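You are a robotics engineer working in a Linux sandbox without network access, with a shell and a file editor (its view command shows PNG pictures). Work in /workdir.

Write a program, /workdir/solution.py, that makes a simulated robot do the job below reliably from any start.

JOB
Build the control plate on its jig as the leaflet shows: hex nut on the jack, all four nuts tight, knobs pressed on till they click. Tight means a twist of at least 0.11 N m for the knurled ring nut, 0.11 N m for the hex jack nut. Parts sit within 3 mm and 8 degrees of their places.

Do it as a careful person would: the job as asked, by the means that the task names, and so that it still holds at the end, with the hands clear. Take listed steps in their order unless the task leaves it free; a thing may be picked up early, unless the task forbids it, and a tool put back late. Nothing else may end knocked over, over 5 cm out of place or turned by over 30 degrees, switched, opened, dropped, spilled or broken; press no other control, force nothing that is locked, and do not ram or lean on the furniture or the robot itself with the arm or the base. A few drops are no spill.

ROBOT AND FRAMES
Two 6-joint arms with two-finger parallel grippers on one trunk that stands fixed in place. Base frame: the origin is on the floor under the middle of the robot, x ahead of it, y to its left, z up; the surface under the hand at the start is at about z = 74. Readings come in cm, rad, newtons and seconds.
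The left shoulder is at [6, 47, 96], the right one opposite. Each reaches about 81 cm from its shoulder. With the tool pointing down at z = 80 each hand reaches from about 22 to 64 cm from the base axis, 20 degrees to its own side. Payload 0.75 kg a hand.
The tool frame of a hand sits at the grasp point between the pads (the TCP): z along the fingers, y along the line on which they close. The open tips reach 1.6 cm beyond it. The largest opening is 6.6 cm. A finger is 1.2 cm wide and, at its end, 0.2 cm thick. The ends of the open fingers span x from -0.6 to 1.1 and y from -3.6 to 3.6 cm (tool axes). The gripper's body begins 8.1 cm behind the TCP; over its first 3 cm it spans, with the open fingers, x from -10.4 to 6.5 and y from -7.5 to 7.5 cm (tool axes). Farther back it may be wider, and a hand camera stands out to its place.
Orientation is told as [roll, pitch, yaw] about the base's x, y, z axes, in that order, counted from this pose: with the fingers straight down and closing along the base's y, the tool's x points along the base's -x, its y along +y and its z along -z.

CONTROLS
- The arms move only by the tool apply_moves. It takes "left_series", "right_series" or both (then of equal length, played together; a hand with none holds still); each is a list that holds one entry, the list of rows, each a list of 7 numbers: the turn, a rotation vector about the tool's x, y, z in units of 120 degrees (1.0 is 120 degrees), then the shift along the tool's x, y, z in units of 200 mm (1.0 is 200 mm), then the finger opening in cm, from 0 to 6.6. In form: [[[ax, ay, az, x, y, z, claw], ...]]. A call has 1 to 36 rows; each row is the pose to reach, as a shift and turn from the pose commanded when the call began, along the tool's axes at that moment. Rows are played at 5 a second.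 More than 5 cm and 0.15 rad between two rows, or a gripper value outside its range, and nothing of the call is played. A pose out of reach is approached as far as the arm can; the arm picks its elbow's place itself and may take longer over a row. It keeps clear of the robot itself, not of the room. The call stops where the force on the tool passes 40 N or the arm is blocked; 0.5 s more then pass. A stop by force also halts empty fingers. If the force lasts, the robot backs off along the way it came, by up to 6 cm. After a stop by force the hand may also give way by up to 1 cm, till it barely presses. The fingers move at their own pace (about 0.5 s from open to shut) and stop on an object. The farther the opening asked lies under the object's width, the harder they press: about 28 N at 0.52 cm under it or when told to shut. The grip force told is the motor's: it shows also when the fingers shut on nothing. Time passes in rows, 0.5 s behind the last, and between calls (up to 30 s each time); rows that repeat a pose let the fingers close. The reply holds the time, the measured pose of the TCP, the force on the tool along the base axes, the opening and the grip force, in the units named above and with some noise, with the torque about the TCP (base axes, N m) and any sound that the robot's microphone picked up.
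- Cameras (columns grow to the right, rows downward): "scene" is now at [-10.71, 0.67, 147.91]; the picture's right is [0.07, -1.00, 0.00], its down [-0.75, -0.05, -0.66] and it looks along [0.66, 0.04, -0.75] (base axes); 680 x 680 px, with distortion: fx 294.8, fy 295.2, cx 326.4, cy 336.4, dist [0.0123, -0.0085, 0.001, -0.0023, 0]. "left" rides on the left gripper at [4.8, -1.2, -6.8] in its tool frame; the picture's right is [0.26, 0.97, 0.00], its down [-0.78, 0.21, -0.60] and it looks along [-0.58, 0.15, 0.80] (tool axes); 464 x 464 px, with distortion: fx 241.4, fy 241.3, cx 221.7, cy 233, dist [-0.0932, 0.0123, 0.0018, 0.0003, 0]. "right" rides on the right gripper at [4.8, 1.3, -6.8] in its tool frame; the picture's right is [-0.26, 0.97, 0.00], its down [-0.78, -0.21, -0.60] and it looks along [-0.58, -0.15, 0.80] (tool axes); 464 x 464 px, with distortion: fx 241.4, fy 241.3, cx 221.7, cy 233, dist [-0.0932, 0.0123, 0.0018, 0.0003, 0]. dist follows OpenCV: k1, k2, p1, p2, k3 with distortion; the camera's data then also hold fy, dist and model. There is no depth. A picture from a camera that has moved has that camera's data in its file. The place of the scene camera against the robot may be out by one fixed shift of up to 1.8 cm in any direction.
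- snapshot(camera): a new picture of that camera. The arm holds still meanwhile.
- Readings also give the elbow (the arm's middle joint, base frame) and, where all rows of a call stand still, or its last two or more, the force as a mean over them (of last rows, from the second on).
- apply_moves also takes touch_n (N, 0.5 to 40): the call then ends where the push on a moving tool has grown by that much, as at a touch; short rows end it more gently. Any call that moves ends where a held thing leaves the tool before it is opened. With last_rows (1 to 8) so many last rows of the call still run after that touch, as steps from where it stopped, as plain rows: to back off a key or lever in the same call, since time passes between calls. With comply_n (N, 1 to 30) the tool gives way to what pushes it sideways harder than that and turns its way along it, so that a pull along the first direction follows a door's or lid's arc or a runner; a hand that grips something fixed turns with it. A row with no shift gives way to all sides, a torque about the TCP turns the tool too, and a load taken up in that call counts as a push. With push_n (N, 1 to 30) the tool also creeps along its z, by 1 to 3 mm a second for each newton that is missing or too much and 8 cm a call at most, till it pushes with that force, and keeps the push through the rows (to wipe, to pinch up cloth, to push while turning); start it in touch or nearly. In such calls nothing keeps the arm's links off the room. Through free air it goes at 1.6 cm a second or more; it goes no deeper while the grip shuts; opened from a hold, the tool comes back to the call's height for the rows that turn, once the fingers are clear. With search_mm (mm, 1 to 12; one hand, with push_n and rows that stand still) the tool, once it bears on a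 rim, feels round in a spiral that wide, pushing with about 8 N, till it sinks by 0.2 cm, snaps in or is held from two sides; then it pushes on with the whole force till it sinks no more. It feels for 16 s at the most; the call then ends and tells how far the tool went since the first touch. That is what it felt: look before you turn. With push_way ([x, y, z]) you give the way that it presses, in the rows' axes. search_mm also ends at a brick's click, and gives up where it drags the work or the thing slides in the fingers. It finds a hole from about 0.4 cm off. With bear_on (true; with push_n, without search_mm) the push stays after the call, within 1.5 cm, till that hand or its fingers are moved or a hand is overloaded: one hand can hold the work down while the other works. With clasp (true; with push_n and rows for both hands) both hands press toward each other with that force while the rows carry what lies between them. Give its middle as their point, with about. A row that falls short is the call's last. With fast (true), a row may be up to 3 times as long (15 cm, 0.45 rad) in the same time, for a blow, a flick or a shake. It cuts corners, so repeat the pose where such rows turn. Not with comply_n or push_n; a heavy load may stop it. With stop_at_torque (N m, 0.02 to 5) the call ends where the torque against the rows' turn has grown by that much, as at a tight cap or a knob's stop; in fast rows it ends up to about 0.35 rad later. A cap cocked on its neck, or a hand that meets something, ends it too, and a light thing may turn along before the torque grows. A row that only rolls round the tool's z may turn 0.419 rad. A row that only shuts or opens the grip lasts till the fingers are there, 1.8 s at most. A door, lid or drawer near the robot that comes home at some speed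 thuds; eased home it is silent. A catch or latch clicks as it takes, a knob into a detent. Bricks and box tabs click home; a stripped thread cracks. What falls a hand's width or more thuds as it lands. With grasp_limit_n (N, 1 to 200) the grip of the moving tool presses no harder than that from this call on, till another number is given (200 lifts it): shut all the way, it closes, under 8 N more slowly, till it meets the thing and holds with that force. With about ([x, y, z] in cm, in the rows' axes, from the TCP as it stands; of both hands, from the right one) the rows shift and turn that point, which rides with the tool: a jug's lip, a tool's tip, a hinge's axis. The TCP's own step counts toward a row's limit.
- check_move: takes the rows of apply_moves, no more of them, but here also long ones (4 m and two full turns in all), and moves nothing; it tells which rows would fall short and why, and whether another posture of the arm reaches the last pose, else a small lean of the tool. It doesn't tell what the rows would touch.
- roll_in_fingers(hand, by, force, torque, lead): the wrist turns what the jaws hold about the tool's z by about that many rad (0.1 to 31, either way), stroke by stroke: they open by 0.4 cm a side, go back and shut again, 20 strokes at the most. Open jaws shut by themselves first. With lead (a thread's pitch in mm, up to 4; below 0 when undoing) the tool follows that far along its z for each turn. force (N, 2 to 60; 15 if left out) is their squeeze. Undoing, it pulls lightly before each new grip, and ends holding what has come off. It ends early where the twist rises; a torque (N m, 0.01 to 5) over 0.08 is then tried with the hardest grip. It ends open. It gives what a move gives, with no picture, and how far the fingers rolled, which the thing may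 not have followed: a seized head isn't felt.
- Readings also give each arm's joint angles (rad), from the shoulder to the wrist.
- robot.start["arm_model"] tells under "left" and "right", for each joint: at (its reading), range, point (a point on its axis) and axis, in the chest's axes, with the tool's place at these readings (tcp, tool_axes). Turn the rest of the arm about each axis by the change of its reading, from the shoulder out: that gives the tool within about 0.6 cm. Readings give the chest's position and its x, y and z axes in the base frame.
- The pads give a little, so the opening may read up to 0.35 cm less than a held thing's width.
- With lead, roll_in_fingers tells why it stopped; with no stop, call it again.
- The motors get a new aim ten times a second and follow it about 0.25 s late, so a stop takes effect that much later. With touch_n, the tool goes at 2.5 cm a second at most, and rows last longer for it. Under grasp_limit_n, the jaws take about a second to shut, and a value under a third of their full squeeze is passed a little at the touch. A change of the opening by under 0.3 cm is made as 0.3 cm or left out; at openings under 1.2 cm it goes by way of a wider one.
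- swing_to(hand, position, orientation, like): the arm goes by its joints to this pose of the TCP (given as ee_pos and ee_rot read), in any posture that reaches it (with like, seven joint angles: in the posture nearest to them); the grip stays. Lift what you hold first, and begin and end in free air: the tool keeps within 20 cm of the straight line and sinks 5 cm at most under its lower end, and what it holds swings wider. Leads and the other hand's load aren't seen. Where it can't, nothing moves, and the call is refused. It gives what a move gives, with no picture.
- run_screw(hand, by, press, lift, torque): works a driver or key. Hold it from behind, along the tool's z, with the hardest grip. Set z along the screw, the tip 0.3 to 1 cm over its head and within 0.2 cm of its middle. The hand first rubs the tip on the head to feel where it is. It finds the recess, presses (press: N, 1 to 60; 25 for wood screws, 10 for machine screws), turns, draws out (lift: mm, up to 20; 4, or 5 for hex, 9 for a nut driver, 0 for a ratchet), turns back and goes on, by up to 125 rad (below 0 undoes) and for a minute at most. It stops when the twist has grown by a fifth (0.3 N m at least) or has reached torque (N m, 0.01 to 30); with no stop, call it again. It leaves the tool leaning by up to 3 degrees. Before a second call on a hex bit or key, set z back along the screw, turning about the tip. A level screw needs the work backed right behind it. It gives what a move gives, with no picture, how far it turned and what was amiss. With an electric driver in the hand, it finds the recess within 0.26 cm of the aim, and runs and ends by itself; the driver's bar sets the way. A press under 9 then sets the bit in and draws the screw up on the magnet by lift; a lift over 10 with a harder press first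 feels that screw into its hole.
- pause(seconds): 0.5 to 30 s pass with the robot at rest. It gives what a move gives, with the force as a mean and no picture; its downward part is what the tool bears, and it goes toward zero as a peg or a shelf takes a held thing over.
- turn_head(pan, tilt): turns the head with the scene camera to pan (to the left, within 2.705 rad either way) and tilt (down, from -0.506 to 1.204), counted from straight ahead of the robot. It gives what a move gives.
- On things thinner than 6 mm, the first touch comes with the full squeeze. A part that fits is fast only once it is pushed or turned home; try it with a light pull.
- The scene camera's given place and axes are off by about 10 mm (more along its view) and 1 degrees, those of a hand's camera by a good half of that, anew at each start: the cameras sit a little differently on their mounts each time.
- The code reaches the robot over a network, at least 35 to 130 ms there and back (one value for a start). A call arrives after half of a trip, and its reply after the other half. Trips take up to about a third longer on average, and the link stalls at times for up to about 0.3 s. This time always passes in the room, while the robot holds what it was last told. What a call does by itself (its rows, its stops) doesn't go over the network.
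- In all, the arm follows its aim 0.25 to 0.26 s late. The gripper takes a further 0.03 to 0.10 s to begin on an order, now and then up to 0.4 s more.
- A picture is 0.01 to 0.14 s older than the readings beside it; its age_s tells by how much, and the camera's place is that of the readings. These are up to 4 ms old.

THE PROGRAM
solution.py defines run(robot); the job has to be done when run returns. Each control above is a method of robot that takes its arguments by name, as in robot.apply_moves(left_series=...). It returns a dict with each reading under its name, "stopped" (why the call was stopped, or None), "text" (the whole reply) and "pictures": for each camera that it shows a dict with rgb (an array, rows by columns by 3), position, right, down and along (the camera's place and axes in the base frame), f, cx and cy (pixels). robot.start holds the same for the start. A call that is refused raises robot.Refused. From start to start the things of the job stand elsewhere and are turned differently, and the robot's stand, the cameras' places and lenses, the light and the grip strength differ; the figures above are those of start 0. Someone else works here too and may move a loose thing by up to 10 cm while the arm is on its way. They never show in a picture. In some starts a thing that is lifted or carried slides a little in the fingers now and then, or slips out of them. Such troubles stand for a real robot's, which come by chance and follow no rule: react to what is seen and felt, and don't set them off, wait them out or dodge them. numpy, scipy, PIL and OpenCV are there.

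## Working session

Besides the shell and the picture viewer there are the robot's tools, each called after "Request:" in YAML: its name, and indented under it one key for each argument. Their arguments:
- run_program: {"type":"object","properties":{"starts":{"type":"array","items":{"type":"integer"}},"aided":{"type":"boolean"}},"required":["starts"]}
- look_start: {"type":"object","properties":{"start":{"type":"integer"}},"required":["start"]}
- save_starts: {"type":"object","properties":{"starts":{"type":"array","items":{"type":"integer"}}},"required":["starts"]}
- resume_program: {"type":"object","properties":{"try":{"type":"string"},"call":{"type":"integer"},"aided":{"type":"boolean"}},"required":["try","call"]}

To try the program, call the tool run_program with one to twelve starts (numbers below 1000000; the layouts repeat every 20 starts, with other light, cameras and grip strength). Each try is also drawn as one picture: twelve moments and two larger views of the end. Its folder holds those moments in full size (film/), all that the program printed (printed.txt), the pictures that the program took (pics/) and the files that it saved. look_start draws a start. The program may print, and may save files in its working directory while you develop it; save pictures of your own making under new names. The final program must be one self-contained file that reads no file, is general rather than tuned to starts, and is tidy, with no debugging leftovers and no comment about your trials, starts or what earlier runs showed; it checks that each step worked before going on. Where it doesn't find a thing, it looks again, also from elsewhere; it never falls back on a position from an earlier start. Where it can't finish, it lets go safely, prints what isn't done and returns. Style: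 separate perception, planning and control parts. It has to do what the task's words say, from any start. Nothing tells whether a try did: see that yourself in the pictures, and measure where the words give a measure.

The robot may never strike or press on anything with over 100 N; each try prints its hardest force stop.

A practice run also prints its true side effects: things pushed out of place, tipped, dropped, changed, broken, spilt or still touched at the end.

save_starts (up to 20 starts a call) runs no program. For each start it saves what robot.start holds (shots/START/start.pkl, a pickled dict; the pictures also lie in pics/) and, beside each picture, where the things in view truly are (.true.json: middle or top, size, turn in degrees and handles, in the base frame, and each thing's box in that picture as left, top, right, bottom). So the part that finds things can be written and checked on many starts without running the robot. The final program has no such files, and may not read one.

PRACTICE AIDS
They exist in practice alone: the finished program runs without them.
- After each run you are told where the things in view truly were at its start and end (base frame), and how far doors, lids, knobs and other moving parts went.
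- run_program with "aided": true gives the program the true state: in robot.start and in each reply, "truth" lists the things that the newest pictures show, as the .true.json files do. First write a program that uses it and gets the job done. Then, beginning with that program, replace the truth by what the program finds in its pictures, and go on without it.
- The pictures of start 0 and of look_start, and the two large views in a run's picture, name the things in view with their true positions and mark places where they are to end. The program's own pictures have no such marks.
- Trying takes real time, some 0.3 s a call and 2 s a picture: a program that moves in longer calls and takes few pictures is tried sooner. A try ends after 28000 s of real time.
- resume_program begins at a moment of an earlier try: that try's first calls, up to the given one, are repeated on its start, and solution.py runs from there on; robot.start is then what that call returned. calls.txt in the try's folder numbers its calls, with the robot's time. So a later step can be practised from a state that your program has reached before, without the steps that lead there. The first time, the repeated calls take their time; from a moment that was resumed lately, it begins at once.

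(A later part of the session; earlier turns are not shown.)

Request:
run_program:
  starts: [123,124,125,126,127,128,129,130,131,132,133,142]

```text
start 123: the program ran to its end; ended at 2217 s after 1637 calls; force stops 0; side effects: none; picture: runs/034_start123/film.png
truly, at the start (base frame, cm): control pot middle [58.0, 23.3, 75.6], turned 89.0 degrees; control pot middle [56.3, 12.9, 75.6], turned -98.0 degrees; control pot middle [45.8, 26.8, 75.6], turned 8.0 degrees; jack socket middle [52.1, -7.0, 75.5], turned 33.0 degrees; bare control plate middle [57.0, 0.0, 75.8], turned -90.0 degrees; brass washer middle [42.4, -15.9, 75.7], turned 90.0 degrees; brass washer middle [47.0, -17.8, 74.6], turned 93.0 degrees; brass washer middle [51.5, -18.1, 74.6], turned 96.0 degrees; knurled ring nut middle [42.4, -21.5, 75.8], turned 90.0 degrees; knurled ring nut middle [46.8, -21.5, 75.8], turned 90.0 degrees; knurled ring nut middle [51.2, -21.5, 75.8], turned 90.0 degrees; hex jack nut middle [55.6, -21.5, 75.8], turned 90.0 degrees; cream dome knob middle [59.6, 31.2, 74.9], turned -120.0 degrees; cream dome knob middle [37.0, 13.0, 74.9], turned -109.0 degrees; cream dome knob middle [51.8, 1.5, 74.9], turned -2.0 degrees; yellow plug middle [49.4, -35.1, 74.5], turned -90.0 degrees
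truly, at the end (base frame, cm): bare control plate middle [43.4, 0.0, 78.3], turned -85.0 degrees; cream dome knob middle [42.1, 6.1, 80.1], turned -174.0 degrees; cream dome knob middle [29.9, 0.8, 74.9], turned -145.0 degrees; yellow lead middle [38.5, -37.5, 74.2]; blue lead middle [38.5, -49.0, 74.2]; yellow plug middle [49.4, -35.1, 74.5], turned -90.0 degrees; yellow plug middle [49.4, -39.9, 74.5], turned -90.0 degrees; blue plug middle [49.4, -46.6, 74.5], turned -90.0 degrees; blue plug middle [49.4, -51.4, 74.5], turned -90.0 degrees; red pickup middle [33.5, 37.5, 75.0], turned -87.0 degrees; blue pickup middle [41.5, 37.5, 75.0], turned -94.0 degrees; control plate leaflet middle [74.4, 0.0, 87.3], turned -90.0 degrees
truly, parts that move: white box left front ear turns from 90 (shut) to 0 (open) degrees: -0 at the start, -0 to -0 on the way, -0 at the end; white box inner wall turns from 90 (shut) to 0 (open) degrees: 0 at the start, 0 to 0 on the way, 0 at the end; white box wall top turns from 90 (shut) to 0 (open) degrees: -0 at the start, -0 to -0 on the way, -0 at the end

start 124: the program ran to its end; ended at 1895 s after 1402 calls; force stops 0; side effects: none; picture: runs/034_start124/film.png
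truly, at the start (base frame, cm): control pot middle [37.5, -11.0, 75.6], turned 40.0 degrees; control pot middle [64.1, 12.7, 75.6], turned -87.0 degrees; control pot middle [50.7, 7.6, 75.6], turned -147.0 degrees; jack socket middle [45.9, 6.2, 75.5], turned 2.0 degrees; bare control plate middle [62.0, -10.0, 75.8], turned -90.0 degrees; brass washer middle [47.4, -25.9, 75.7], turned 90.0 degrees; brass washer middle [51.8, -25.9, 75.7], turned 90.0 degrees; brass washer middle [60.6, -25.9, 75.7], turned 90.0 degrees; knurled ring nut middle [47.4, -31.5, 75.8], turned 90.0 degrees; knurled ring nut middle [51.8, -31.5, 75.8], turned 90.0 degrees; knurled ring nut middle [56.2, -31.5, 75.8], turned 90.0 degrees; hex jack nut middle [60.6, -31.5, 75.8], turned 90.0 degrees; cream dome knob middle [55.6, 10.5, 74.9], turned 35.0 degrees; cream dome knob middle [52.7, 20.4, 74.9], turned -172.0 degrees; cream dome knob middle [63.5, 8.9, 74.9], turned -92.0 degrees; yellow lead middle [43.5, -47.5, 74.2]
truly, at the end (base frame, cm): control pot middle [49.3, -12.1, 77.4], turned -91.0 degrees; control pot middle [49.3, -7.9, 77.4], turned -91.0 degrees; bare control plate middle [50.0, -10.0, 77.1], turned -90.0 degrees; hex jack nut middle [50.0, -16.3, 77.6], turned -52.0 degrees; cream dome knob middle [50.0, -7.9, 78.9], turned 31.0 degrees; cream dome knob middle [50.0, -3.7, 78.9], turned 172.0 degrees; cream dome knob middle [50.0, -12.1, 78.9], turned -150.0 degrees; red pickup middle [38.5, 27.5, 75.0], turned -87.0 degrees; white box left front ear middle [38.9, 44.6, 74.1], turned to -0.0 degrees (shut 90.0, open 0.0); yellow lead middle [43.5, -47.5, 74.2]; blue pickup middle [46.5, 27.5, 75.0], turned -94.0 degrees; white box left side middle [38.9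, 54.8, 74.1], turned to 0.0 degrees (shut 90.0, open 0.0); white box inner wall middle [50.0, 39.3, 74.1], turned to 0.0 degrees (shut 90.0, open 0.0); white box wall top middle [50.0, 42.0, 74.1], turned to -0.0 degrees (shut 90.0, open 0.0); white box front wall middle [50.0, 44.8, 74.1], turned to -0.0 degrees (shut 90.0, open 0.0); pick tin middle [55.0, 28.5, 74.9], turned -90.0 degrees
truly, parts that move: white box inner wall turns from 90 (shut) to 0 (open) degrees: 0 at the start, 0 to 0 on the way, 0 at the end; white box wall top turns from 90 (shut) to 0 (open) degrees: -0 at the start, -0 to -0 on the way, -0 at the end; white box left front ear turns from 90 (shut) to 0 (open) degrees: -0 at the start, -0 to -0 on the way, -0 at the end; white box left side turns from 90 (shut) to 0 (open) degrees: 0 at the start, 0 to 0 on the way, 0 at the end; white box front wall turns from 90 (shut) to 0 (open) degrees: -0 at the start, -0 to -0 on the way, -0 at the end; white box right front ear turns from 90 (shut) to 0 (open) degrees: -0 at the start, -0 to -0 on the way, -0 at the end; white box left back ear turns from 90 (shut) to 0 (open) degrees: 0 at the start, 0 to 0 on the way, 0 at the end
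DONE 1402 calls []

start 125: the program ran to its end; ended at 1489 s after 1129 calls; force stops 0; side effects: none; picture: runs/034_start125/film.png
truly, at the start (base frame, cm): control pot middle [43.0, 10.6, 75.6], turned -76.0 degrees; control pot middle [45.6, -11.7, 75.6], turned 96.0 degrees; control pot middle [48.0, 3.9, 75.6], turned -167.0 degrees; jack socket middle [46.8, -16.7, 75.5], turned 35.0 degrees; bare control plate middle [52.0, -10.0, 75.8], turned -90.0 degrees; brass washer middle [37.4, -25.9, 75.7], turned 90.0 degrees; brass washer middle [41.8, -25.9, 75.7], turned 90.0 degrees; brass washer middle [46.2, -25.9, 75.7], turned 90.0 degrees; brass washer middle [50.6, -25.9, 75.7], turned 90.0 degrees; knurled ring nut middle [37.4, -31.5, 75.8], turned 90.0 degrees; knurled ring nut middle [41.8, -31.5, 75.8], turned 90.0 degrees; knurled ring nut middle [46.2, -31.5, 75.8], turned 90.0 degrees; hex jack nut middle [50.6, -31.5, 75.8], turned 90.0 degrees; cream dome knob middle [44.4, 18.9, 74.9], turned 32.0 degrees; cream dome knob middle [32.0, -7.0, 74.9], turned 24.0 degrees; cream dome knob middle [47.2, -5.8, 74.9], turned -28.0 degrees
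truly, at the end (base frame, cm): control pot middle [39.3, -7.9, 77.4], turned -92.0 degrees; bare control plate middle [40.0, -10.0, 77.1], turned -90.0 degrees; knurled ring nut middle [40.0, -7.9, 77.6], turned 70.0 degrees; knurled ring nut middle [40.0, -12.1, 77.6], turned 70.0 degrees; cream dome knob middle [40.0, -12.1, 78.9], turned 30.0 degrees; cream dome knob middle [40.0, -3.7, 78.9], turned 29.0 degrees; cream dome knob middle [40.0, -7.9, 78.9], turned -30.0 degrees; red pickup middle [28.5, 27.5, 75.0], turned -87.0 degrees; white box left front ear middle [28.9, 44.6, 74.1], turned to -0.0 degrees (shut 90.0, open 0.0); blue pickup middle [36.5, 27.5, 75.0], turned -94.0 degrees; yellow lead middle [33.5, -47.5, 74.2]; white box inner wall middle [40.0, 39.3, 74.1], turned to 0.0 degrees (shut 90.0, open 0.0); white box wall top middle [40.0, 42.0, 74.1], turned to -0.0 degrees (shut 90.0, open 0.0); white box front wall middle [40.0, 44.8, 74.1], turned to -0.0 degrees (shut 90.0, open 0.0); white box left side middle [28.9, 54.8, 74.1], turned to 0.0 degrees (shut 90.0, open 0.0); pick tin middle [45.0, 28.5, 74.9], turned -90.0 degrees
truly, parts that move: white box inner wall turns from 90 (shut) to 0 (open) degrees: 0 at the start, 0 to 0 on the way, 0 at the end; white box left front ear turns from 90 (shut) to 0 (open) degrees: -0 at the start, -0 to -0 on the way, -0 at the end; white box wall top turns from 90 (shut) to 0 (open) degrees: -0 at the start, -0 to -0 on the way, -0 at the end; white box front wall turns from 90 (shut) to 0 (open) degrees: -0 at the start, -0 to -0 on the way, -0 at the end; white box left side turns from 90 (shut) to 0 (open) degrees: 0 at the start, 0 to 0 on the way, 0 at the end
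DONE 1129 calls []

start 126: the program ran to its end; ended at 1579 s after 1162 calls; force stops 0; side effects: none; picture: runs/034_start126/film.png
truly, at the start (base frame, cm): control pot middle [31.7, 24.4, 75.6], turned -170.0 degrees; control pot middle [33.5, 10.1, 75.6], turned -15.0 degrees; control pot middle [33.7, 33.5, 75.6], turned -82.0 degrees; jack socket middle [28.9, 12.9, 75.5], turned 168.0 degrees; bare control plate middle [57.0, 10.0, 75.8], turned -90.0 degrees; brass washer middle [42.2, -7.8, 74.6], turned 91.0 degrees; brass washer middle [47.6, -7.5, 74.6], turned 84.0 degrees; brass washer middle [51.2, -5.9, 75.7], turned 90.0 degrees; brass washer middle [55.6, -7.1, 75.2], turned 111.0 degrees; knurled ring nut middle [42.4, -11.5, 75.8], turned 90.0 degrees; knurled ring nut middle [46.8, -11.5, 75.8], turned 90.0 degrees; knurled ring nut middle [51.2, -11.5, 75.8], turned 90.0 degrees; hex jack nut middle [55.6, -11.5, 75.8], turned 90.0 degrees; cream dome knob middle [51.4, 29.2, 74.9], turned 65.0 degrees; cream dome knob middle [55.4, 41.3, 74.9], turned 134.0 degrees; cream dome knob middle [36.8, 17.6, 74.9], turned -152.0 degrees
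truly, at the end (base frame, cm): control pot middle [44.4, 12.1, 77.4], turned -91.0 degrees; control pot middle [44.3, 7.9, 77.4], turned -89.0 degrees; control pot middle [44.4, 16.3, 77.4], turned -91.0 degrees; bare control plate middle [45.0, 10.0, 77.1], turned -90.0 degrees; brass washer middle [45.1, 16.4, 77.3], turned 44.0 degrees; brass washer middle [45.0, 12.1, 77.3], turned 100.0 degrees; brass washer middle [45.0, 7.9, 77.3], turned -123.0 degrees; knurled ring nut middle [45.0, 16.3, 77.6], turned 69.0 degrees; hex jack nut middle [45.0, 3.7, 77.6], turned -76.0 degrees; cream dome knob middle [45.0, 12.1, 78.9], turned 60.0 degrees; cream dome knob middle [45.0, 16.3, 78.9], turned 133.0 degrees; cream dome knob middle [45.0, 7.9, 78.9], turned -156.0 degrees; red pickup middle [33.5, 47.5, 75.0], turned -87.0 degrees; blue lead middle [38.5, -39.0, 74.2]; yellow lead middle [38.5, -27.5, 74.2]; blue pickup middle [41.5, 47.5, 75.0], turned -94.0 degrees
DONE 1162 calls []

start 127: the program ran to its end; ended at 1899 s after 1430 calls; force stops 1, the hardest at 40 N; side effects: none; picture: runs/034_start127/film.png
truly, at the start (base frame, cm): control pot middle [46.7, 29.7, 75.6], turned 108.0 degrees; control pot middle [25.2, 3.6, 75.6], turned -125.0 degrees; control pot middle [34.4, 19.5, 75.6], turned -157.0 degrees; jack socket middle [53.9, -6.4, 75.5], turned 50.0 degrees; bare control plate middle [52.0, 5.0, 75.8], turned -90.0 degrees; brass washer middle [37.1, -12.7, 74.6], turned 100.0 degrees; brass washer middle [41.8, -10.9, 75.7], turned 90.0 degrees; brass washer middle [46.3, -12.9, 74.6], turned 99.0 degrees; brass washer middle [50.8, -12.8, 74.6], turned 86.0 degrees; knurled ring nut middle [37.4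, -16.5, 75.8], turned 90.0 degrees; knurled ring nut middle [41.8, -16.5, 75.8], turned 90.0 degrees; knurled ring nut middle [46.2, -16.5, 75.8], turned 90.0 degrees; hex jack nut middle [50.6, -16.5, 75.8], turned 90.0 degrees; cream dome knob middle [45.3, 20.6, 74.9], turned -91.0 degrees; cream dome knob middle [45.0, -3.4, 74.9], turned -111.0 degrees; cream dome knob middle [25.7, 31.1, 74.9], turned 62.0 degrees
truly, at the end (base frame, cm): control pot middle [39.4, 2.9, 77.4], turned -91.0 degrees; control pot middle [39.3, 11.3, 77.4], turned -91.0 degrees; control pot middle [39.3, 7.1, 77.4], turned -92.0 degrees; jack socket middle [40.0, -1.3, 76.3], turned 90.0 degrees; bare control plate middle [40.0, 5.0, 77.1], turned -90.0 degrees; brass washer middle [40.1, -1.3, 77.3], turned 68.0 degrees; brass washer middle [40.0, 2.9, 77.3], turned 38.0 degrees; knurled ring nut middle [40.0, 2.9, 77.6], turned 67.0 degrees; knurled ring nut middle [40.0, 7.1, 77.6], turned 80.0 degrees; knurled ring nut middle [40.0, 11.3, 77.6], turned 66.0 degrees; hex jack nut middle [40.0, -1.3, 77.6], turned -56.0 degrees; cream dome knob middle [30.4, 0.1, 74.9], turned -90.0 degrees; cream dome knob middle [31.8, -4.7, 74.9], turned -107.0 degrees; cream dome knob middle [25.0, 5.6, 74.9], turned 54.0 degrees; yellow lead middle [33.5, -32.5, 74.2]; blue lead middle [33.5, -44.0, 74.2]
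FAILED Trouble('no knob is to be found')

start 128: the program ran to its end; ended at 2128 s after 1621 calls; force stops 0; side effects: none; picture: runs/034_start128/film.png
truly, at the start (base frame, cm): control pot middle [43.6, 20.6, 75.6], turned 143.0 degrees; control pot middle [52.9, 25.5, 75.6], turned 137.0 degrees; control pot middle [31.5, -0.1, 75.6], turned -11.0 degrees; jack socket middle [52.2, -9.6, 75.5], turned -145.0 degrees; bare control plate middle [57.0, 0.0, 75.8], turned -90.0 degrees; brass washer middle [42.4, -15.9, 75.7], turned 90.0 degrees; brass washer middle [46.8, -15.9, 75.7], turned 90.0 degrees; brass washer middle [51.2, -15.9, 75.7], turned 90.0 degrees; brass washer middle [54.9, -17.5, 74.6], turned 87.0 degrees; knurled ring nut middle [42.4, -21.5, 75.8], turned 90.0 degrees; knurled ring nut middle [46.8, -21.5, 75.8], turned 90.0 degrees; knurled ring nut middle [51.2, -21.5, 75.8], turned 90.0 degrees; hex jack nut middle [55.6, -21.5, 75.8], turned 90.0 degrees; cream dome knob middle [33.4, 10.0, 74.9], turned 61.0 degrees; cream dome knob middle [36.3, 25.3, 74.9], turned 176.0 degrees; cream dome knob middle [52.0, 14.4, 74.9], turned 95.0 degrees
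truly, at the end (base frame, cm): control pot middle [44.4, 2.1, 77.5], turned -90.0 degrees; control pot middle [44.4, -2.1, 77.4], turned -88.0 degrees; control pot middle [44.3, 6.3, 77.4], turned -90.0 degrees; jack socket middle [45.0, -6.3, 76.6], turned -90.0 degrees; bare control plate middle [45.0, 0.0, 77.3], turned -90.0 degrees; brass washer middle [45.0, 6.3, 77.3], turned -66.0 degrees; brass washer middle [45.0, 2.1, 77.4], turned 96.0 degrees; brass washer middle [45.0, -6.4, 77.6], turned -22.0 degrees; knurled ring nut middle [45.0, -2.0, 77.6], turned 81.0 degrees; knurled ring nut middle [45.0, 6.3, 77.6], turned -79.0 degrees; hex jack nut middle [45.0, -6.3, 77.9], turned -83.0 degrees; cream dome knob middle [45.0, 2.1, 79.0], turned 61.0 degrees; cream dome knob middle [35.1, 0.4, 74.9], turned 165.0 degrees; cream dome knob middle [45.0, 6.4, 78.9], turned 102.0 degrees; red pickup middle [33.5, 37.5, 75.0], turned -87.0 degrees; blue pickup middle [41.5, 37.5, 75.0], turned -94.0 degrees
truly, parts that move: white box left front ear turns from 90 (shut) to 0 (open) degrees: -0 at the start, -0 to -0 on the way, -0 at the end; white box inner wall turns from 90 (shut) to 0 (open) degrees: 0 at the start, 0 to 0 on the way, 0 at the end

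start 129: the program ran to its end; ended at 545 s after 404 calls; force stops 0; side effects: cp pot1 is still touched; cp plate is still touched; picture: runs/034_start129/film.png
truly, at the start (base frame, cm): control pot middle [33.0, -4.5, 75.6], turned 22.0 degrees; control pot middle [29.9, 13.0, 75.6], turned -64.0 degrees; control pot middle [48.9, 35.3, 75.6], turned 138.0 degrees; jack socket middle [62.0, 6.4, 75.5], turned -33.0 degrees; bare control plate middle [57.0, 5.0, 75.8], turned -90.0 degrees; brass washer middle [42.4, -10.9, 75.7], turned 90.0 degrees; brass washer middle [47.5, -12.5, 74.6], turned 100.0 degrees; brass washer middle [51.2, -10.9, 75.7], turned 90.0 degrees; brass washer middle [55.5, -12.9, 74.6], turned 88.0 degrees; knurled ring nut middle [42.4, -16.5, 75.8], turned 90.0 degrees; knurled ring nut middle [46.8, -16.5, 75.8], turned 90.0 degrees; knurled ring nut middle [51.2, -16.5, 75.8], turned 90.0 degrees; hex jack nut middle [55.6, -16.5, 75.8], turned 90.0 degrees; cream dome knob middle [37.2, 19.9, 74.9], turned 35.0 degrees; cream dome knob middle [37.7, 3.3, 74.9], turned 139.0 degrees; cream dome knob middle [53.1, 26.3, 74.9], turned 29.0 degrees
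truly, at the end (base frame, cm): control pot middle [45.3, 7.2, 78.2], turned -98.0 degrees; control pot middle [46.1, 11.5, 77.8], turned -106.0 degrees; control pot middle [52.1, -2.6, 74.8], turned 117.0 degrees; jack socket middle [45.1, -1.3, 76.4], turned -90.0 degrees; bare control plate middle [45.1, 4.8, 79.7], turned -94.0 degrees; brass washer middle [42.4, -10.9, 75.7], turned 90.0 degrees; brass washer middle [47.5, -12.5, 74.6], turned 100.0 degrees; brass washer middle [51.2, -10.9, 75.7], turned 90.0 degrees; brass washer middle [55.5, -12.9, 74.6], turned 88.0 degrees; knurled ring nut middle [42.4, -16.5, 75.8], turned 90.0 degrees; knurled ring nut middle [46.8, -16.5, 75.8], turned 90.0 degrees; knurled ring nut middle [51.2, -16.5, 75.8], turned 90.0 degrees; hex jack nut middle [55.6, -16.5, 75.8], turned 90.0 degrees; cream dome knob middle [37.2, 19.9, 74.9], turned 35.0 degrees; cream dome knob middle [37.7, 3.3, 74.9], turned 139.0 degrees; cream dome knob middle [53.1, 26.3, 74.9], turned 29.0 degrees
FAILED Trouble('the fingers missed the plate')

start 130: the program ran to its end; ended at 2307 s after 1787 calls; force stops 0; side effects: none; picture: runs/034_start130/film.png
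truly, at the start (base frame, cm): control pot middle [32.8, -8.3, 75.6], turned 84.0 degrees; control pot middle [41.7, 28.1, 75.6], turned 20.0 degrees; control pot middle [31.3, 16.9, 75.6], turned -82.0 degrees; jack socket middle [37.6, 9.4, 75.5], turned -31.0 degrees; bare control plate middle [57.0, 10.0, 75.8], turned -90.0 degrees; brass washer middle [42.4, -6.0, 75.7], turned 91.0 degrees; brass washer middle [46.8, -5.9, 75.7], turned 90.0 degrees; brass washer middle [51.2, -5.9, 75.7], turned 90.0 degrees; brass washer middle [55.9, -7.4, 74.6], turned 92.0 degrees; knurled ring nut middle [42.4, -11.5, 75.8], turned 90.0 degrees; knurled ring nut middle [46.8, -11.5, 75.8], turned 90.0 degrees; knurled ring nut middle [51.2, -11.5, 75.8], turned 90.0 degrees; hex jack nut middle [55.6, -11.5, 75.8], turned 90.0 degrees; cream dome knob middle [51.0, 18.0, 74.9], turned -151.0 degrees; cream dome knob middle [51.0, 25.5, 74.9], turned -108.0 degrees; cream dome knob middle [54.3, 29.6, 74.9], turned -92.0 degrees
truly, at the end (base frame, cm): control pot middle [44.4, 7.9, 77.4], turned -92.0 degrees; control pot middle [44.3, 12.1, 77.4], turned -92.0 degrees; control pot middle [44.3, 16.3, 77.4], turned -92.0 degrees; bare control plate middle [45.0, 9.9, 77.1], turned -90.0 degrees; brass washer middle [44.9, 16.3, 77.3], turned 82.0 degrees; brass washer middle [45.0, 12.0, 77.3], turned 67.0 degrees; knurled ring nut middle [45.0, 7.9, 77.6], turned 73.0 degrees; cream dome knob middle [45.0, 16.3, 78.9], turned -149.0 degrees; cream dome knob middle [29.9, 10.4, 74.9], turned -105.0 degrees; cream dome knob middle [45.0, 12.1, 79.0], turned -103.0 degrees; blue lead middle [38.5, -39.0, 74.2]; yellow lead middle [38.5, -27.5, 74.2]; control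 plate leaflet middle [74.8, 2.5, 87.3], turned -90.0 degrees; blue plug middle [49.4, -36.6, 74.5], turned -90.0 degrees; yellow plug middle [49.4, -29.9, 74.5], turned -90.0 degrees; blue plug middle [49.4, -41.4, 74.5], turned -90.0 degrees

start 131: the program ran to its end; ended at 1370 s after 977 calls; force stops 0; side effects: none; picture: runs/034_start131/film.png
truly, at the start (base frame, cm): control pot middle [31.0, 9.4, 75.6], turned 172.0 degrees; control pot middle [32.2, -7.0, 75.6], turned -114.0 degrees; control pot middle [26.3, -8.2, 75.6], turned -40.0 degrees; jack socket middle [55.7, -23.7, 75.5], turned -148.0 degrees; bare control plate middle [52.0, -10.0, 75.8], turned -90.0 degrees; brass washer middle [37.4, -25.9, 75.7], turned 90.0 degrees; brass washer middle [41.8, -25.9, 75.7], turned 90.0 degrees; brass washer middle [46.2, -25.9, 75.7], turned 90.0 degrees; brass washer middle [50.2, -27.3, 74.6], turned 81.0 degrees; knurled ring nut middle [37.4, -31.5, 75.8], turned 90.0 degrees; knurled ring nut middle [41.8, -31.5, 75.8], turned 90.0 degrees; knurled ring nut middle [46.2, -31.5, 75.8], turned 90.0 degrees; hex jack nut middle [50.6, -31.5, 75.8], turned 90.0 degrees; cream dome knob middle [49.9, 12.4, 74.9], turned -112.0 degrees; cream dome knob middle [25.2, 11.2, 74.9], turned 136.0 degrees; cream dome knob middle [28.0, 15.8, 74.9], turned -97.0 degrees
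truly, at the end (base frame, cm): control pot middle [39.3, -12.1, 77.4], turned -89.0 degrees; control pot middle [39.4, -3.7, 77.4], turned -92.0 degrees; control pot middle [39.3, -7.9, 77.4], turned -92.0 degrees; jack socket middle [40.0, -16.3, 76.3], turned -90.0 degrees; bare control plate middle [40.0, -10.0, 77.1], turned -90.0 degrees; brass washer middle [40.0, -12.1, 77.3], turned 108.0 degrees; brass washer middle [40.0, -7.9, 77.3], turned 72.0 degrees; brass washer middle [40.0, -16.3, 77.3], turned 110.0 degrees; knurled ring nut middle [40.0, -12.1, 77.6], turned 81.0 degrees; knurled ring nut middle [40.0, -7.9, 77.6], turned 77.0 degrees; hex jack nut middle [40.0, -16.3, 77.6], turned -92.0 degrees; cream dome knob middle [40.0, -3.7, 78.9], turned -128.0 degrees; cream dome knob middle [40.0, -7.9, 78.9], turned 136.0 degrees; cream dome knob middle [40.0, -12.1, 78.9], turned -105.0 degrees; red pickup middle [28.5, 27.5, 75.0], turned -87.0 degrees; white box left front ear middle [28.9, 44.6, 74.1], turned to -0.0 degrees (shut 90.0, open 0.0)
truly, parts that move: white box left front ear turns from 90 (shut) to 0 (open) degrees: -0 at the start, -0 to -0 on the way, -0 at the end
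DONE 977 calls []

start 132: the program ran to its end; ended at 1479 s after 978 calls; force stops 0; side effects: none; picture: runs/034_start132/film.png
truly, at the start (base frame, cm): control pot middle [30.5, -1.4, 75.6], turned 99.0 degrees; control pot middle [25.1, -7.3, 75.6], turned -85.0 degrees; control pot middle [51.4, 21.9, 75.6], turned -19.0 degrees; jack socket middle [40.4, 19.0, 75.5], turned -23.0 degrees; bare control plate middle [52.0, 0.0, 75.8], turned -90.0 degrees; brass washer middle [37.4, -15.9, 75.7], turned 90.0 degrees; brass washer middle [41.8, -15.9, 75.7], turned 90.0 degrees; brass washer middle [46.1, -17.6, 74.6], turned 91.0 degrees; brass washer middle [50.7, -18.2, 74.6], turned 89.0 degrees; knurled ring nut middle [37.4, -21.5, 75.8], turned 90.0 degrees; knurled ring nut middle [41.8, -21.5, 75.8], turned 90.0 degrees; knurled ring nut middle [46.2, -21.5, 75.8], turned 90.0 degrees; hex jack nut middle [50.6, -21.5, 75.8], turned 90.0 degrees; cream dome knob middle [30.8, 23.7, 74.9], turned -116.0 degrees; cream dome knob middle [44.6, 23.3, 74.9], turned -19.0 degrees; cream dome knob middle [29.2, 6.2, 74.9], turned 116.0 degrees
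truly, at the end (base frame, cm): control pot middle [39.3, 2.1, 77.4], turned -93.0 degrees; control pot middle [39.3, -2.1, 77.4], turned -91.0 degrees; control pot middle [39.3, 6.3, 77.4], turned -90.0 degrees; jack socket middle [40.0, -6.3, 76.3], turned -90.0 degrees; bare control plate middle [40.0, 0.0, 77.1], turned -90.0 degrees; brass washer middle [39.9, 2.1, 77.3], turned 83.0 degrees; brass washer middle [35.7, 6.1, 74.9], turned 97.0 degrees; brass washer middle [40.0, -6.3, 77.3], turned 98.0 degrees; brass washer middle [40.0, -2.1, 77.3], turned 101.0 degrees; knurled ring nut middle [40.0, 2.1, 77.6], turned 65.0 degrees; knurled ring nut middle [41.8, -21.5, 75.8], turned 90.0 degrees; knurled ring nut middle [46.2, -21.5, 75.8], turned 90.0 degrees; hex jack nut middle [50.6, -21.5, 75.8], turned 90.0 degrees; cream dome knob middle [30.8, 23.7, 74.9], turned -116.0 degrees; cream dome knob middle [44.6, 23.3, 74.9], turned -19.0 degrees; cream dome knob middle [29.2, 6.2, 74.9], turned 116.0 degrees
truly, parts that move: white box left front ear turns from 90 (shut) to 0 (open) degrees: -0 at the start, -0 to -0 on the way, -0 at the end; white box inner wall turns from 90 (shut) to 0 (open) degrees: 0 at the start, 0 to 0 on the way, 0 at the end
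FAILED Trouble('no washer is to be found')

start 133: the program ran to its end; ended at 2188 s after 1689 calls; force stops 0; side effects: none; picture: runs/034_start133/film.png
truly, at the start (base frame, cm): control pot middle [28.1, -5.9, 75.6], turned -86.0 degrees; control pot middle [45.5, 36.0, 75.6], turned 156.0 degrees; control pot middle [34.0, 21.1, 75.6], turned 9.0 degrees; jack socket middle [27.1, 5.6, 75.5], turned 153.0 degrees; bare control plate middle [52.0, 5.0, 75.8], turned -90.0 degrees; brass washer middle [36.9, -12.3, 74.6], turned 102.0 degrees; brass washer middle [42.1, -12.6, 74.6], turned 95.0 degrees; brass washer middle [46.2, -10.9, 75.7], turned 90.0 degrees; brass washer middle [50.6, -10.9, 75.7], turned 90.0 degrees; knurled ring nut middle [37.4, -16.5, 75.8], turned 90.0 degrees; knurled ring nut middle [41.8, -16.5, 75.8], turned 90.0 degrees; knurled ring nut middle [46.2, -16.5, 75.8], turned 90.0 degrees; hex jack nut middle [50.6, -16.5, 75.8], turned 90.0 degrees; cream dome knob middle [46.0, 4.9, 74.9], turned 9.0 degrees; cream dome knob middle [26.6, 20.3, 74.9], turned -54.0 degrees; cream dome knob middle [32.8, 7.9, 74.9], turned 123.0 degrees
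truly, at the end (base frame, cm): control pot middle [39.3, 7.1, 77.4], turned -92.0 degrees; control pot middle [39.3, 2.9, 77.4], turned -92.0 degrees; jack socket middle [40.0, -1.2, 76.3], turned 90.0 degrees; bare control plate middle [40.0, 5.0, 77.1], turned -90.0 degrees; brass washer middle [39.9, 2.9, 77.3], turned 91.0 degrees; brass washer middle [40.0, -1.2, 77.3], turned 142.0 degrees; knurled ring nut middle [40.0, 2.9, 77.6], turned 88.0 degrees; hex jack nut middle [40.0, -1.2, 77.6], turned -85.0 degrees; cream dome knob middle [29.8, 0.6, 74.9], turned -60.0 degrees; cream dome knob middle [40.0, 11.3, 78.9], turned 121.0 degrees; yellow lead middle [33.5, -32.5, 74.2]; blue lead middle [33.5, -44.0, 74.2]; yellow plug middle [44.4, -34.9, 74.5], turned -90.0 degrees; blue plug middle [44.4, -41.6, 74.5], turned -90.0 degrees; yellow plug middle [44.4, -30.1, 74.5], turned -90.0 degrees; blue plug middle [44.4, -46.4, 74.5], turned -90.0 degrees

start 142: the program ran to its end; ended at 2114 s after 1542 calls; force stops 0; side effects: none; picture: runs/034_start142/film.png
truly, at the start (base frame, cm): control pot middle [49.0, 22.1, 75.6], turned 107.0 degrees; control pot middle [39.0, 5.6, 75.6], turned -137.0 degrees; control pot middle [48.6, 15.2, 75.6], turned 93.0 degrees; jack socket middle [42.3, 20.8, 75.5], turned -101.0 degrees; bare control plate middle [62.0, -5.0, 75.8], turned -90.0 degrees; brass washer middle [47.8, -22.1, 75.1], turned 89.0 degrees; brass washer middle [52.2, -22.0, 75.2], turned 95.0 degrees; brass washer middle [56.3, -22.6, 74.6], turned 78.0 degrees; brass washer middle [59.9, -22.6, 74.6], turned 85.0 degrees; knurled ring nut middle [47.4, -26.5, 75.8], turned 90.0 degrees; knurled ring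 nut middle [51.8, -26.5, 75.8], turned 90.0 degrees; knurled ring nut middle [56.2, -26.5, 75.8], turned 90.0 degrees; hex jack nut middle [60.6, -26.5, 75.8], turned 90.0 degrees; cream dome knob middle [35.1, 12.0, 74.9], turned -56.0 degrees; cream dome knob middle [60.6, 7.8, 74.9], turned -137.0 degrees; cream dome knob middle [58.7, 17.0, 74.9], turned 167.0 degrees
truly, at the end (base frame, cm): control pot middle [49.4, -7.1, 77.4], turned -91.0 degrees; control pot middle [49.3, 1.3, 77.4], turned -90.0 degrees; control pot middle [49.4, -2.9, 77.4], turned -93.0 degrees; jack socket middle [50.0, -11.3, 76.3], turned -90.0 degrees; bare control plate middle [50.0, -5.1, 77.1], turned -90.0 degrees; brass washer middle [50.0, 1.3, 77.3], turned 178.0 degrees; brass washer middle [50.0, -11.3, 77.3], turned 125.0 degrees; brass washer middle [50.0, -7.2, 77.3], turned 45.0 degrees; brass washer middle [50.0, -2.9, 77.3], turned -15.0 degrees; knurled ring nut middle [47.4, -26.5, 75.8], turned 90.0 degrees; knurled ring nut middle [50.0, -2.9, 77.6], turned 68.0 degrees; knurled ring nut middle [50.0, -7.1, 77.6], turned 60.0 degrees; hex jack nut middle [50.0, -11.3, 77.6], turned -88.0 degrees; cream dome knob middle [35.1, 12.0, 74.9], turned -56.0 degrees; cream dome knob middle [60.6, 7.8, 74.9], turned -137.0 degrees; cream dome knob middle [58.7, 17.0, 74.9], turned 167.0 degrees
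truly, parts that move: white box left front ear turns from 90 (shut) to 0 (open) degrees: -0 at the start, -0 to -0 on the way, -0 at the end; white box inner wall turns from 90 (shut) to 0 (open) degrees: 0 at the start, 0 to 0 on the way, 0 at the end
```

```bash
cd /workdir; for s in 123 127 128 130 133; do echo "=== $s"; grep -E "TASK|TROUBLE|DOUBT|INSPECTED|FAILED|ENOUGH" runs/034_start$s/log.txt | awk '{ if ($2=="TASK") {printf "%s%s:%s%s ", $1,$3,$4,($5 ~ /nut/ ? $6 : $5)} else {printf "\n   %s\n", $0} }' | grep -v '^$' | cut -c1-600 | head -60; echo; done
```

```text
=== 123
[61]fetch:pot6.300 [88]fetch:pot2.100 
   [126] INSPECTED pot 2.100 askew
[126]tamp:pot2.100 
   [141] INSPECTED pot 2.100 askew
[141]tamp:pot2.100 
   [163] INSPECTED pot 2.100 askew
[163]take_off:pot2.100 [187]fetch:pot2.100 [214]fetch:pot-2.100 [243]fetch:jack-6.300 [272]fetch:plate0 [304]fetch:washer6.300 [337]fetch:washer2.100 [367]fetch:washer-2.100 [401]fetch:washer-6.300 [426]fetch:ring6.300 
   [457] DOUBT washer 6.300
   [462] INSPECTED washer 6.300 seated
[462]fasten:ring6.300 [551]fetch:hex-6.300 [584]fasten:hex-6.300 [667]fetch:ring2.100 [696]fasten:ring2.100 [811]fetch:ring-2.100 [839]fasten:ring-2.100 [949]fetch:knob6.300 
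   [975] DOUBT washer 6.300
   [981] INSPECTED washer 6.300 missing
[988]take_off:knob6.300 [1020]fetch:knob6.300 [1043]take_off:knob6.300 [1066]fetch:knob6.300 [1090]take_off:knob6.300 [1119]fetch:knob6.300 [1147]take_off:knob6.300 [1175]fetch:knob6.300 [1204]take_off:knob6.300 [1224]fetch:knob6.300 [1253]take_off:knob6.300 [1276]fetch:knob6.300 [1305]take_off:knob6.300 [1327]fetch:knob6.300 [1355]take_off:knob6.300 [1377]fetch:knob6.300 [1403]take_off:knob6.300 [1429]fetch:knob6.300 [1456]take_off:knob6.300 [1483]fetch:knob6.300 [1510]take_off:knob6.300 
   [1521] TROUBLE the fingers did not get down round the knob
   [1530] INSPECTED knob 6.300 hidden
[1530]fetch:knob6.300 
   [1620] TROUBLE the knob does not go into its place
[1637]fetch:knob6.300 
   [1637] ENOUGH

=== 127
[60]fetch:pot6.300 [84]fetch:pot2.100 [109]fetch:pot-2.100 [140]fetch:jack-6.300 [172]fetch:plate0 [196]fetch:washer6.300 [219]fetch:washer6.300 
   [225] TROUBLE the washer is no longer where it was
[228]fetch:washer6.300 [264]fetch:washer6.300 [296]fetch:washer2.100 
   [311] TROUBLE the arm was stopped
[317]fetch:washer2.100 
   [329] TROUBLE the arm was stopped
[335]fetch:washer2.100 [365]fetch:washer-2.100 [398]fetch:washer-6.300 [462]fetch:ring2.100 [493]fasten:ring2.100 [592]fetch:ring-2.100 [622]fasten:ring-2.100 [718]fetch:ring6.300 [753]fetch:ring6.300 [790]fasten:ring6.300 [881]fetch:hex-6.300 [913]fasten:hex-6.300 [1000]fetch:knob6.300 
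   [1027] DOUBT washer 6.300
   [1031] INSPECTED washer 6.300 missing
[1038]take_off:knob6.300 [1061]fetch:knob6.300 [1089]take_off:knob6.300 [1125]fetch:knob6.300 [1154]take_off:knob6.300 
   [1173] TROUBLE the arm was stopped
[1197]fetch:knob6.300 
   [1213] TROUBLE no knob is to be found
[1216]fetch:knob6.300 [1249]take_off:knob6.300 [1270]fetch:knob6.300 
   [1286] TROUBLE no knob is to be found
[1289]fetch:knob6.300 
   [1299] TROUBLE the knob is no longer where it was
[1302]fetch:knob6.300 
   [1318] TROUBLE no knob is to be found
[1321]fetch:knob6.300 [1357]take_off:knob6.300 [1382]fetch:knob6.300 
   [1392] TROUBLE the knob is no longer where it was
[1395]fetch:knob6.300 
   [1411] TROUBLE no knob is to be found
[1414]fetch:knob6.300 
   [1430] TROUBLE no knob is to be found
   [1430] FAILED Traceback (most recent call last):

=== 128
[60]fetch:pot6.300 [91]fetch:pot2.100 [117]fetch:pot-2.100 [146]fetch:jack-6.300 [183]fetch:plate0 [216]fetch:washer6.300 [244]fetch:washer2.100 [273]fetch:washer-2.100 [299]fetch:washer-6.300 
   [311] TROUBLE the fingers missed the washer
[314]fetch:washer-6.300 [343]fetch:ring6.300 
   [373] DOUBT washer 6.300
   [377] INSPECTED washer 6.300 seated
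[377]fasten:ring6.300 [477]fetch:hex-6.300 [504]fasten:hex-6.300 [590]fetch:ring2.100 [615]fasten:ring2.100 [748]fetch:ring-2.100 [780]fasten:ring-2.100 [957]fetch:knob6.300 
   [985] DOUBT washer 6.300
   [987] INSPECTED washer 6.300 seated
[987]fasten:knob6.300 [1005]fetch:knob2.100 
   [1031] DOUBT washer 2.100
   [1033] INSPECTED washer 2.100 seated
[1033]fasten:knob2.100 [1054]fetch:knob-2.100 
   [1081] DOUBT washer -2.100
   [1087] INSPECTED washer -2.100 missing
[1094]take_off:knob-2.100 [1117]fetch:knob-2.100 [1149]take_off:knob-2.100 [1178]fetch:knob-2.100 [1206]take_off:knob-2.100 [1233]fetch:knob-2.100 [1259]take_off:knob-2.100 [1284]fetch:knob-2.100 [1310]take_off:knob-2.100 [1338]fetch:knob-2.100 [1368]take_off:knob-2.100 [1399]fetch:knob-2.100 [1426]take_off:knob-2.100 [1451]fetch:knob-2.100 [1477]take_off:knob-2.100 [1501]fetch:knob-2.100 
   [1514] TROUBLE the fingers did not get down round the knob
[1517]fetch:knob-2.100 [1541]take_off:knob-2.100 [1566]fetch:knob-2.100 [1595]take_off:knob-2.100 [1621]fetch:knob-2.100 
   [1621] ENOUGH

=== 130
[61]fetch:pot6.300 [91]fetch:pot2.100 [115]fetch:pot-2.100 [148]fetch:jack-6.300 [177]fetch:plate0 
   [189] TROUBLE the arm was stopped
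[195]fetch:plate0 [230]fetch:washer6.300 
   [258] INSPECTED washer 6.300 seated
[258]fetch:washer2.100 [290]fetch:washer-2.100 [321]fetch:washer-6.300 
   [355] INSPECTED washer -6.300 seated
[355]fetch:ring2.100 [381]fetch:ring2.100 [414]fasten:ring2.100 [500]fetch:ring-2.100 [530]fetch:ring-2.100 [558]fasten:ring-2.100 [672]fetch:ring6.300 [698]fetch:ring6.300 [729]fasten:ring6.300 [823]fetch:hex-6.300 [855]fasten:hex-6.300 [945]fetch:knob6.300 
   [982] DOUBT washer 6.300
   [984] INSPECTED washer 6.300 seated
[984]fasten:knob6.300 [1001]fetch:knob2.100 
   [1029] DOUBT washer 2.100
   [1035] INSPECTED washer 2.100 missing
[1042]take_off:knob2.100 [1067]fetch:knob2.100 [1094]take_off:knob2.100 [1122]fetch:knob2.100 [1149]take_off:knob2.100 [1172]fetch:knob2.100 [1196]take_off:knob2.100 [1223]fetch:knob2.100 [1249]take_off:knob2.100 [1274]fetch:knob2.100 [1297]take_off:knob2.100 [1323]fetch:knob2.100 [1350]take_off:knob2.100 [1376]fetch:knob2.100 [1405]take_off:knob2.100 [1435]fetch:knob2.100 [1467]take_off:knob2.100 [1494]fetch:knob2.100 [1520]take_off:knob2.100 [1543]fetch:knob2.100 [1577]take_off:knob2.100 [1598]fetch:knob2.100 [1630]take_off:knob2.100 [1658]fetch:knob2.100 [1686]take_off:knob2.100 [1709]fetch
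   [1787] ENOUGH

=== 133
[61]fetch:pot6.300 [86]fetch:pot2.100 [115]fetch:pot-2.100 [146]fetch:jack-6.300 [183]fetch:plate0 [217]fetch:washer6.300 [246]fetch:washer6.300 [274]fetch:washer2.100 [307]fetch:washer-2.100 [338]fetch:washer-6.300 [365]fetch:ring2.100 [396]fasten:ring2.100 [488]fetch:ring-2.100 [524]fasten:ring-2.100 [648]fetch:ring6.300 [674]fetch:ring6.300 [709]fasten:ring6.300 [802]fetch:hex-6.300 [828]fasten:hex-6.300 [911]fetch:knob6.300 
   [940] DOUBT washer 6.300
   [942] INSPECTED washer 6.300 seated
[942]fasten:knob6.300 [956]fetch:knob2.100 
   [982] DOUBT washer 2.100
   [986] INSPECTED washer 2.100 missing
[993]take_off:knob2.100 [1017]fetch:knob2.100 [1046]take_off:knob2.100 [1071]fetch:knob2.100 [1098]take_off:knob2.100 [1122]fetch:knob2.100 [1147]take_off:knob2.100 [1172]fetch:knob2.100 [1202]take_off:knob2.100 [1231]fetch:knob2.100 [1255]take_off:knob2.100 [1277]fetch:knob2.100 [1302]take_off:knob2.100 [1328]fetch:knob2.100 [1358]take_off:knob2.100 [1387]fetch:knob2.100 [1415]take_off:knob2.100 [1440]fetch:knob2.100 [1462]take_off:knob2.100 [1492]fetch:knob2.100 [1521]take_off:knob2.100 [1542]fetch:knob2.100 [1567]take_off:knob2.100 [1587]fetch:knob2.100 [1615]take_off:knob2.100 [1640]fetch:
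   [1689] ENOUGH
```

```bash
cd /workdir; for s in 124 125 126 131 129 132 142; do echo "=== $s"; grep -E "TASK|TROUBLE|DOUBT|INSPECTED|FAILED|ENOUGH" runs/034_start$s/log.txt | awk '{ if ($2=="TASK") {printf "%s%s:%s%s ", $1,$3,$4,($5 ~ /nut/ ? $6 : $5)} else {printf "\n   %s\n", $0} }' | grep -v '^$' | cut -c1-600 | head -60; echo; done
```

```text
=== 124
[61]fetch:pot6.300 
   [94] INSPECTED pot 6.300 askew
[94]tamp:pot6.300 
   [112] INSPECTED pot 6.300 askew
[112]tamp:pot6.300 
   [131] INSPECTED pot 6.300 askew
[131]take_off:pot6.300 [164]fetch:pot6.300 [191]fetch:pot2.100 [220]fetch:pot2.100 
   [235] TROUBLE the fingers did not get down round the pot
[238]fetch:pot2.100 [264]fetch:pot-2.100 [298]fetch:pot-2.100 [324]fetch:jack-6.300 [347]fetch:jack-6.300 [380]fetch:plate0 [403]fetch:washer6.300 [434]fetch:washer2.100 [465]fetch:washer-2.100 [492]fetch:washer-6.300 [516]fetch:ring2.100 [546]fasten:ring2.100 
   [640] DOUBT washer -6.300
   [644] INSPECTED washer -6.300 seated
[644]fetch:ring-2.100 [673]fasten:ring-2.100 [776]fetch:hex-6.300 [803]fasten:hex-6.300 [886]fetch:ring6.300 [917]fasten:ring6.300 [1112]fetch:knob6.300 [1149]fasten:knob6.300 [1170]fetch:knob2.100 [1201]fetch:knob2.100 
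   [1227] DOUBT washer 2.100
   [1229] INSPECTED washer 2.100 seated
[1229]fasten:knob2.100 [1259]fetch:knob-2.100 [1294]fetch:knob-2.100 
   [1322] DOUBT washer -2.100
   [1326] INSPECTED washer -2.100 askew
[1326]take_off:knob-2.100 [1353]fetch:knob-2.100 
   [1380] DOUBT washer -2.100
   [1386] INSPECTED washer -2.100 hidden
[1386]fasten:knob-2.100 

=== 125
[60]fetch:pot6.300 [87]fetch:pot2.100 [112]fetch:pot2.100 [143]fetch:pot-2.100 [165]fetch:pot-2.100 [195]fetch:jack-6.300 [220]fetch:plate0 [250]fetch:washer6.300 [275]fetch:washer2.100 [309]fetch:washer-2.100 [339]fetch:washer-6.300 [368]fetch:ring2.100 [392]fasten:ring2.100 [495]fetch:ring-2.100 [527]fasten:ring-2.100 [623]fetch:ring6.300 [653]fasten:ring6.300 [758]fetch:hex-6.300 [787]fasten:hex-6.300 [874]fetch:knob6.300 
   [904] DOUBT washer 6.300
   [910] INSPECTED washer 6.300 askew
[910]take_off:knob6.300 [936]fetch:knob6.300 
   [965] DOUBT washer 6.300
   [971] INSPECTED washer 6.300 hidden
[971]fasten:knob6.300 [986]fetch:knob2.100 
   [1010] DOUBT washer 2.100
   [1016] INSPECTED washer 2.100 seated
[1016]fasten:knob2.100 [1031]fetch:knob-2.100 
   [1037] TROUBLE the knob is no longer where it was
[1040]fetch:knob-2.100 [1075]fetch:knob-2.100 
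   [1105] DOUBT washer -2.100
   [1109] INSPECTED washer -2.100 seated
[1109]fasten:knob-2.100 

=== 126
[61]fetch:pot6.300 
   [78] TROUBLE the arm was stopped
[84]fetch:pot6.300 [111]fetch:pot2.100 [145]fetch:pot-2.100 [167]fetch:jack-6.300 [193]fetch:plate0 [225]fetch:washer6.300 [254]fetch:washer2.100 [283]fetch:washer2.100 [316]fetch:washer-2.100 [345]fetch:washer-6.300 [371]fetch:ring2.100 [401]fetch:ring2.100 [439]fasten:ring2.100 [523]fetch:ring-2.100 [561]fasten:ring-2.100 [654]fetch:ring6.300 [681]fetch:ring6.300 [710]fasten:ring6.300 [806]fetch:hex-6.300 [839]fasten:hex-6.300 [953]fetch:knob6.300 
   [977] DOUBT washer 6.300
   [979] INSPECTED washer 6.300 seated
[979]fasten:knob6.300 [1000]fetch:knob2.100 
   [1024] DOUBT washer 2.100
   [1026] INSPECTED washer 2.100 seated
[1026]fasten:knob2.100 [1044]fetch:knob-2.100 
   [1048] TROUBLE the knob is no longer where it was
[1051]fetch:knob-2.100 
   [1080] DOUBT washer -2.100
   [1084] INSPECTED washer -2.100 askew
[1084]take_off:knob-2.100 [1113]fetch:knob-2.100 
   [1140] DOUBT washer -2.100
   [1146] INSPECTED washer -2.100 hidden
[1146]fasten:knob-2.100 

=== 131
[60]fetch:pot6.300 [89]fetch:pot2.100 [119]fetch:pot-2.100 [156]fetch:jack-6.300 [192]fetch:plate0 [222]fetch:washer6.300 [250]fetch:washer2.100 [276]fetch:washer-2.100 [300]fetch:washer-6.300 
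   [313] TROUBLE the arm was stopped
[319]fetch:washer-6.300 [345]fetch:ring2.100 [373]fasten:ring2.100 [455]fetch:ring-2.100 [485]fasten:ring-2.100 [569]fetch:ring6.300 [600]fasten:ring6.300 [687]fetch:hex-6.300 [715]fasten:hex-6.300 [799]fetch:knob6.300 [830]fasten:knob6.300 [850]fetch:knob2.100 
   [878] DOUBT washer 2.100
   [880] INSPECTED washer 2.100 seated
[880]fasten:knob2.100 [903]fetch:knob-2.100 [927]fetch:knob-2.100 
   [954] DOUBT washer -2.100
   [956] INSPECTED washer -2.100 seated
[956]fasten:knob-2.100 

=== 129
[62]fetch:pot6.300 [87]fetch:pot2.100 
   [100] TROUBLE the fingers did not get down round the pot
[103]fetch:pot2.100 [132]fetch:pot-2.100 
   [145] TROUBLE the pot is not to be seen in the fingers
   [149] TROUBLE in recovery the pot cannot be set down as it is held
[162]fetch:pot-2.100 [189]fetch:jack-6.300 [216]fetch:plate0 
   [250] INSPECTED plate 0 askew
   [250] DOUBT pot 6.300
   [254] INSPECTED pot 6.300 askew
   [254] DOUBT pot 2.100
   [258] INSPECTED pot 2.100 askew
[258]take_off:plate0 
   [272] TROUBLE the fingers missed the plate
   [281] INSPECTED plate 0 askew
[281]take_off:plate0 
   [292] TROUBLE the fingers missed the plate
   [301] INSPECTED plate 0 askew
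[301]take_off:plate0 
   [312] TROUBLE the fingers missed the plate
   [319] INSPECTED plate 0 askew
[319]take_off:plate0 
   [331] TROUBLE the fingers missed the plate
   [338] INSPECTED plate 0 askew
[338]take_off:plate0 
   [348] TROUBLE the fingers missed the plate
   [355] INSPECTED plate 0 askew
[355]take_off:plate0 
   [365] TROUBLE the fingers missed the plate
   [374] INSPECTED plate 0 askew
[374]take_off:plate0 
   [384] TROUBLE the fingers missed the plate
   [393] INSPECTED plate 0 seated
[393]take_off:plate0 
   [404] TROUBLE the fingers missed the plate
   [404] FAILED Traceback (most recent call last):

=== 132
[60]fetch:pot6.300 [89]fetch:pot2.100 [117]fetch:pot-2.100 [148]fetch:jack-6.300 [182]fetch:plate0 [212]fetch:washer6.300 [234]fetch:washer2.100 [266]fetch:washer-2.100 [299]fetch:washer-6.300 [338]fetch:ring2.100 [366]fasten:ring2.100 
   [454] DOUBT washer 6.300
   [460] INSPECTED washer 6.300 missing
[467]fetch:washer6.300 
   [530] TROUBLE no washer is to be found
[533]fetch:washer6.300 
   [594] TROUBLE no washer is to be found
[597]fetch:washer6.300 
   [658] TROUBLE no washer is to be found
[661]fetch:washer6.300 
   [722] TROUBLE no washer is to be found
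[725]fetch:washer6.300 
   [786] TROUBLE no washer is to be found
[789]fetch:washer6.300 
   [850] TROUBLE no washer is to be found
[853]fetch:washer6.300 
   [914] TROUBLE no washer is to be found
[917]fetch:washer6.300 
   [978] TROUBLE no washer is to be found
   [978] FAILED Traceback (most recent call last):

=== 142
[61]fetch:pot6.300 [87]fetch:pot2.100 [110]fetch:pot2.100 [134]fetch:pot-2.100 [162]fetch:pot-2.100 [195]fetch:jack-6.300 [225]fetch:jack-6.300 [255]fetch:plate0 [287]fetch:washer6.300 [313]fetch:washer2.100 
   [325] TROUBLE the arm was stopped
[331]fetch:washer2.100 [364]fetch:washer-2.100 [395]fetch:washer-6.300 [424]fetch:hex-6.300 [449]fasten:hex-6.300 [531]fetch:ring-2.100 [560]fasten:ring-2.100 [668]fetch:ring2.100 [701]fasten:ring2.100 
   [1182] TROUBLE the ring nut does not get tight
   [1187] INSPECTED ring nut 2.100 seated
[1187]fasten:ring2.100 
   [1535] TROUBLE the ring nut does not get tight
   [1542] INSPECTED ring nut 2.100 seated
[1542]fasten:ring2.100 
   [1542] ENOUGH
```

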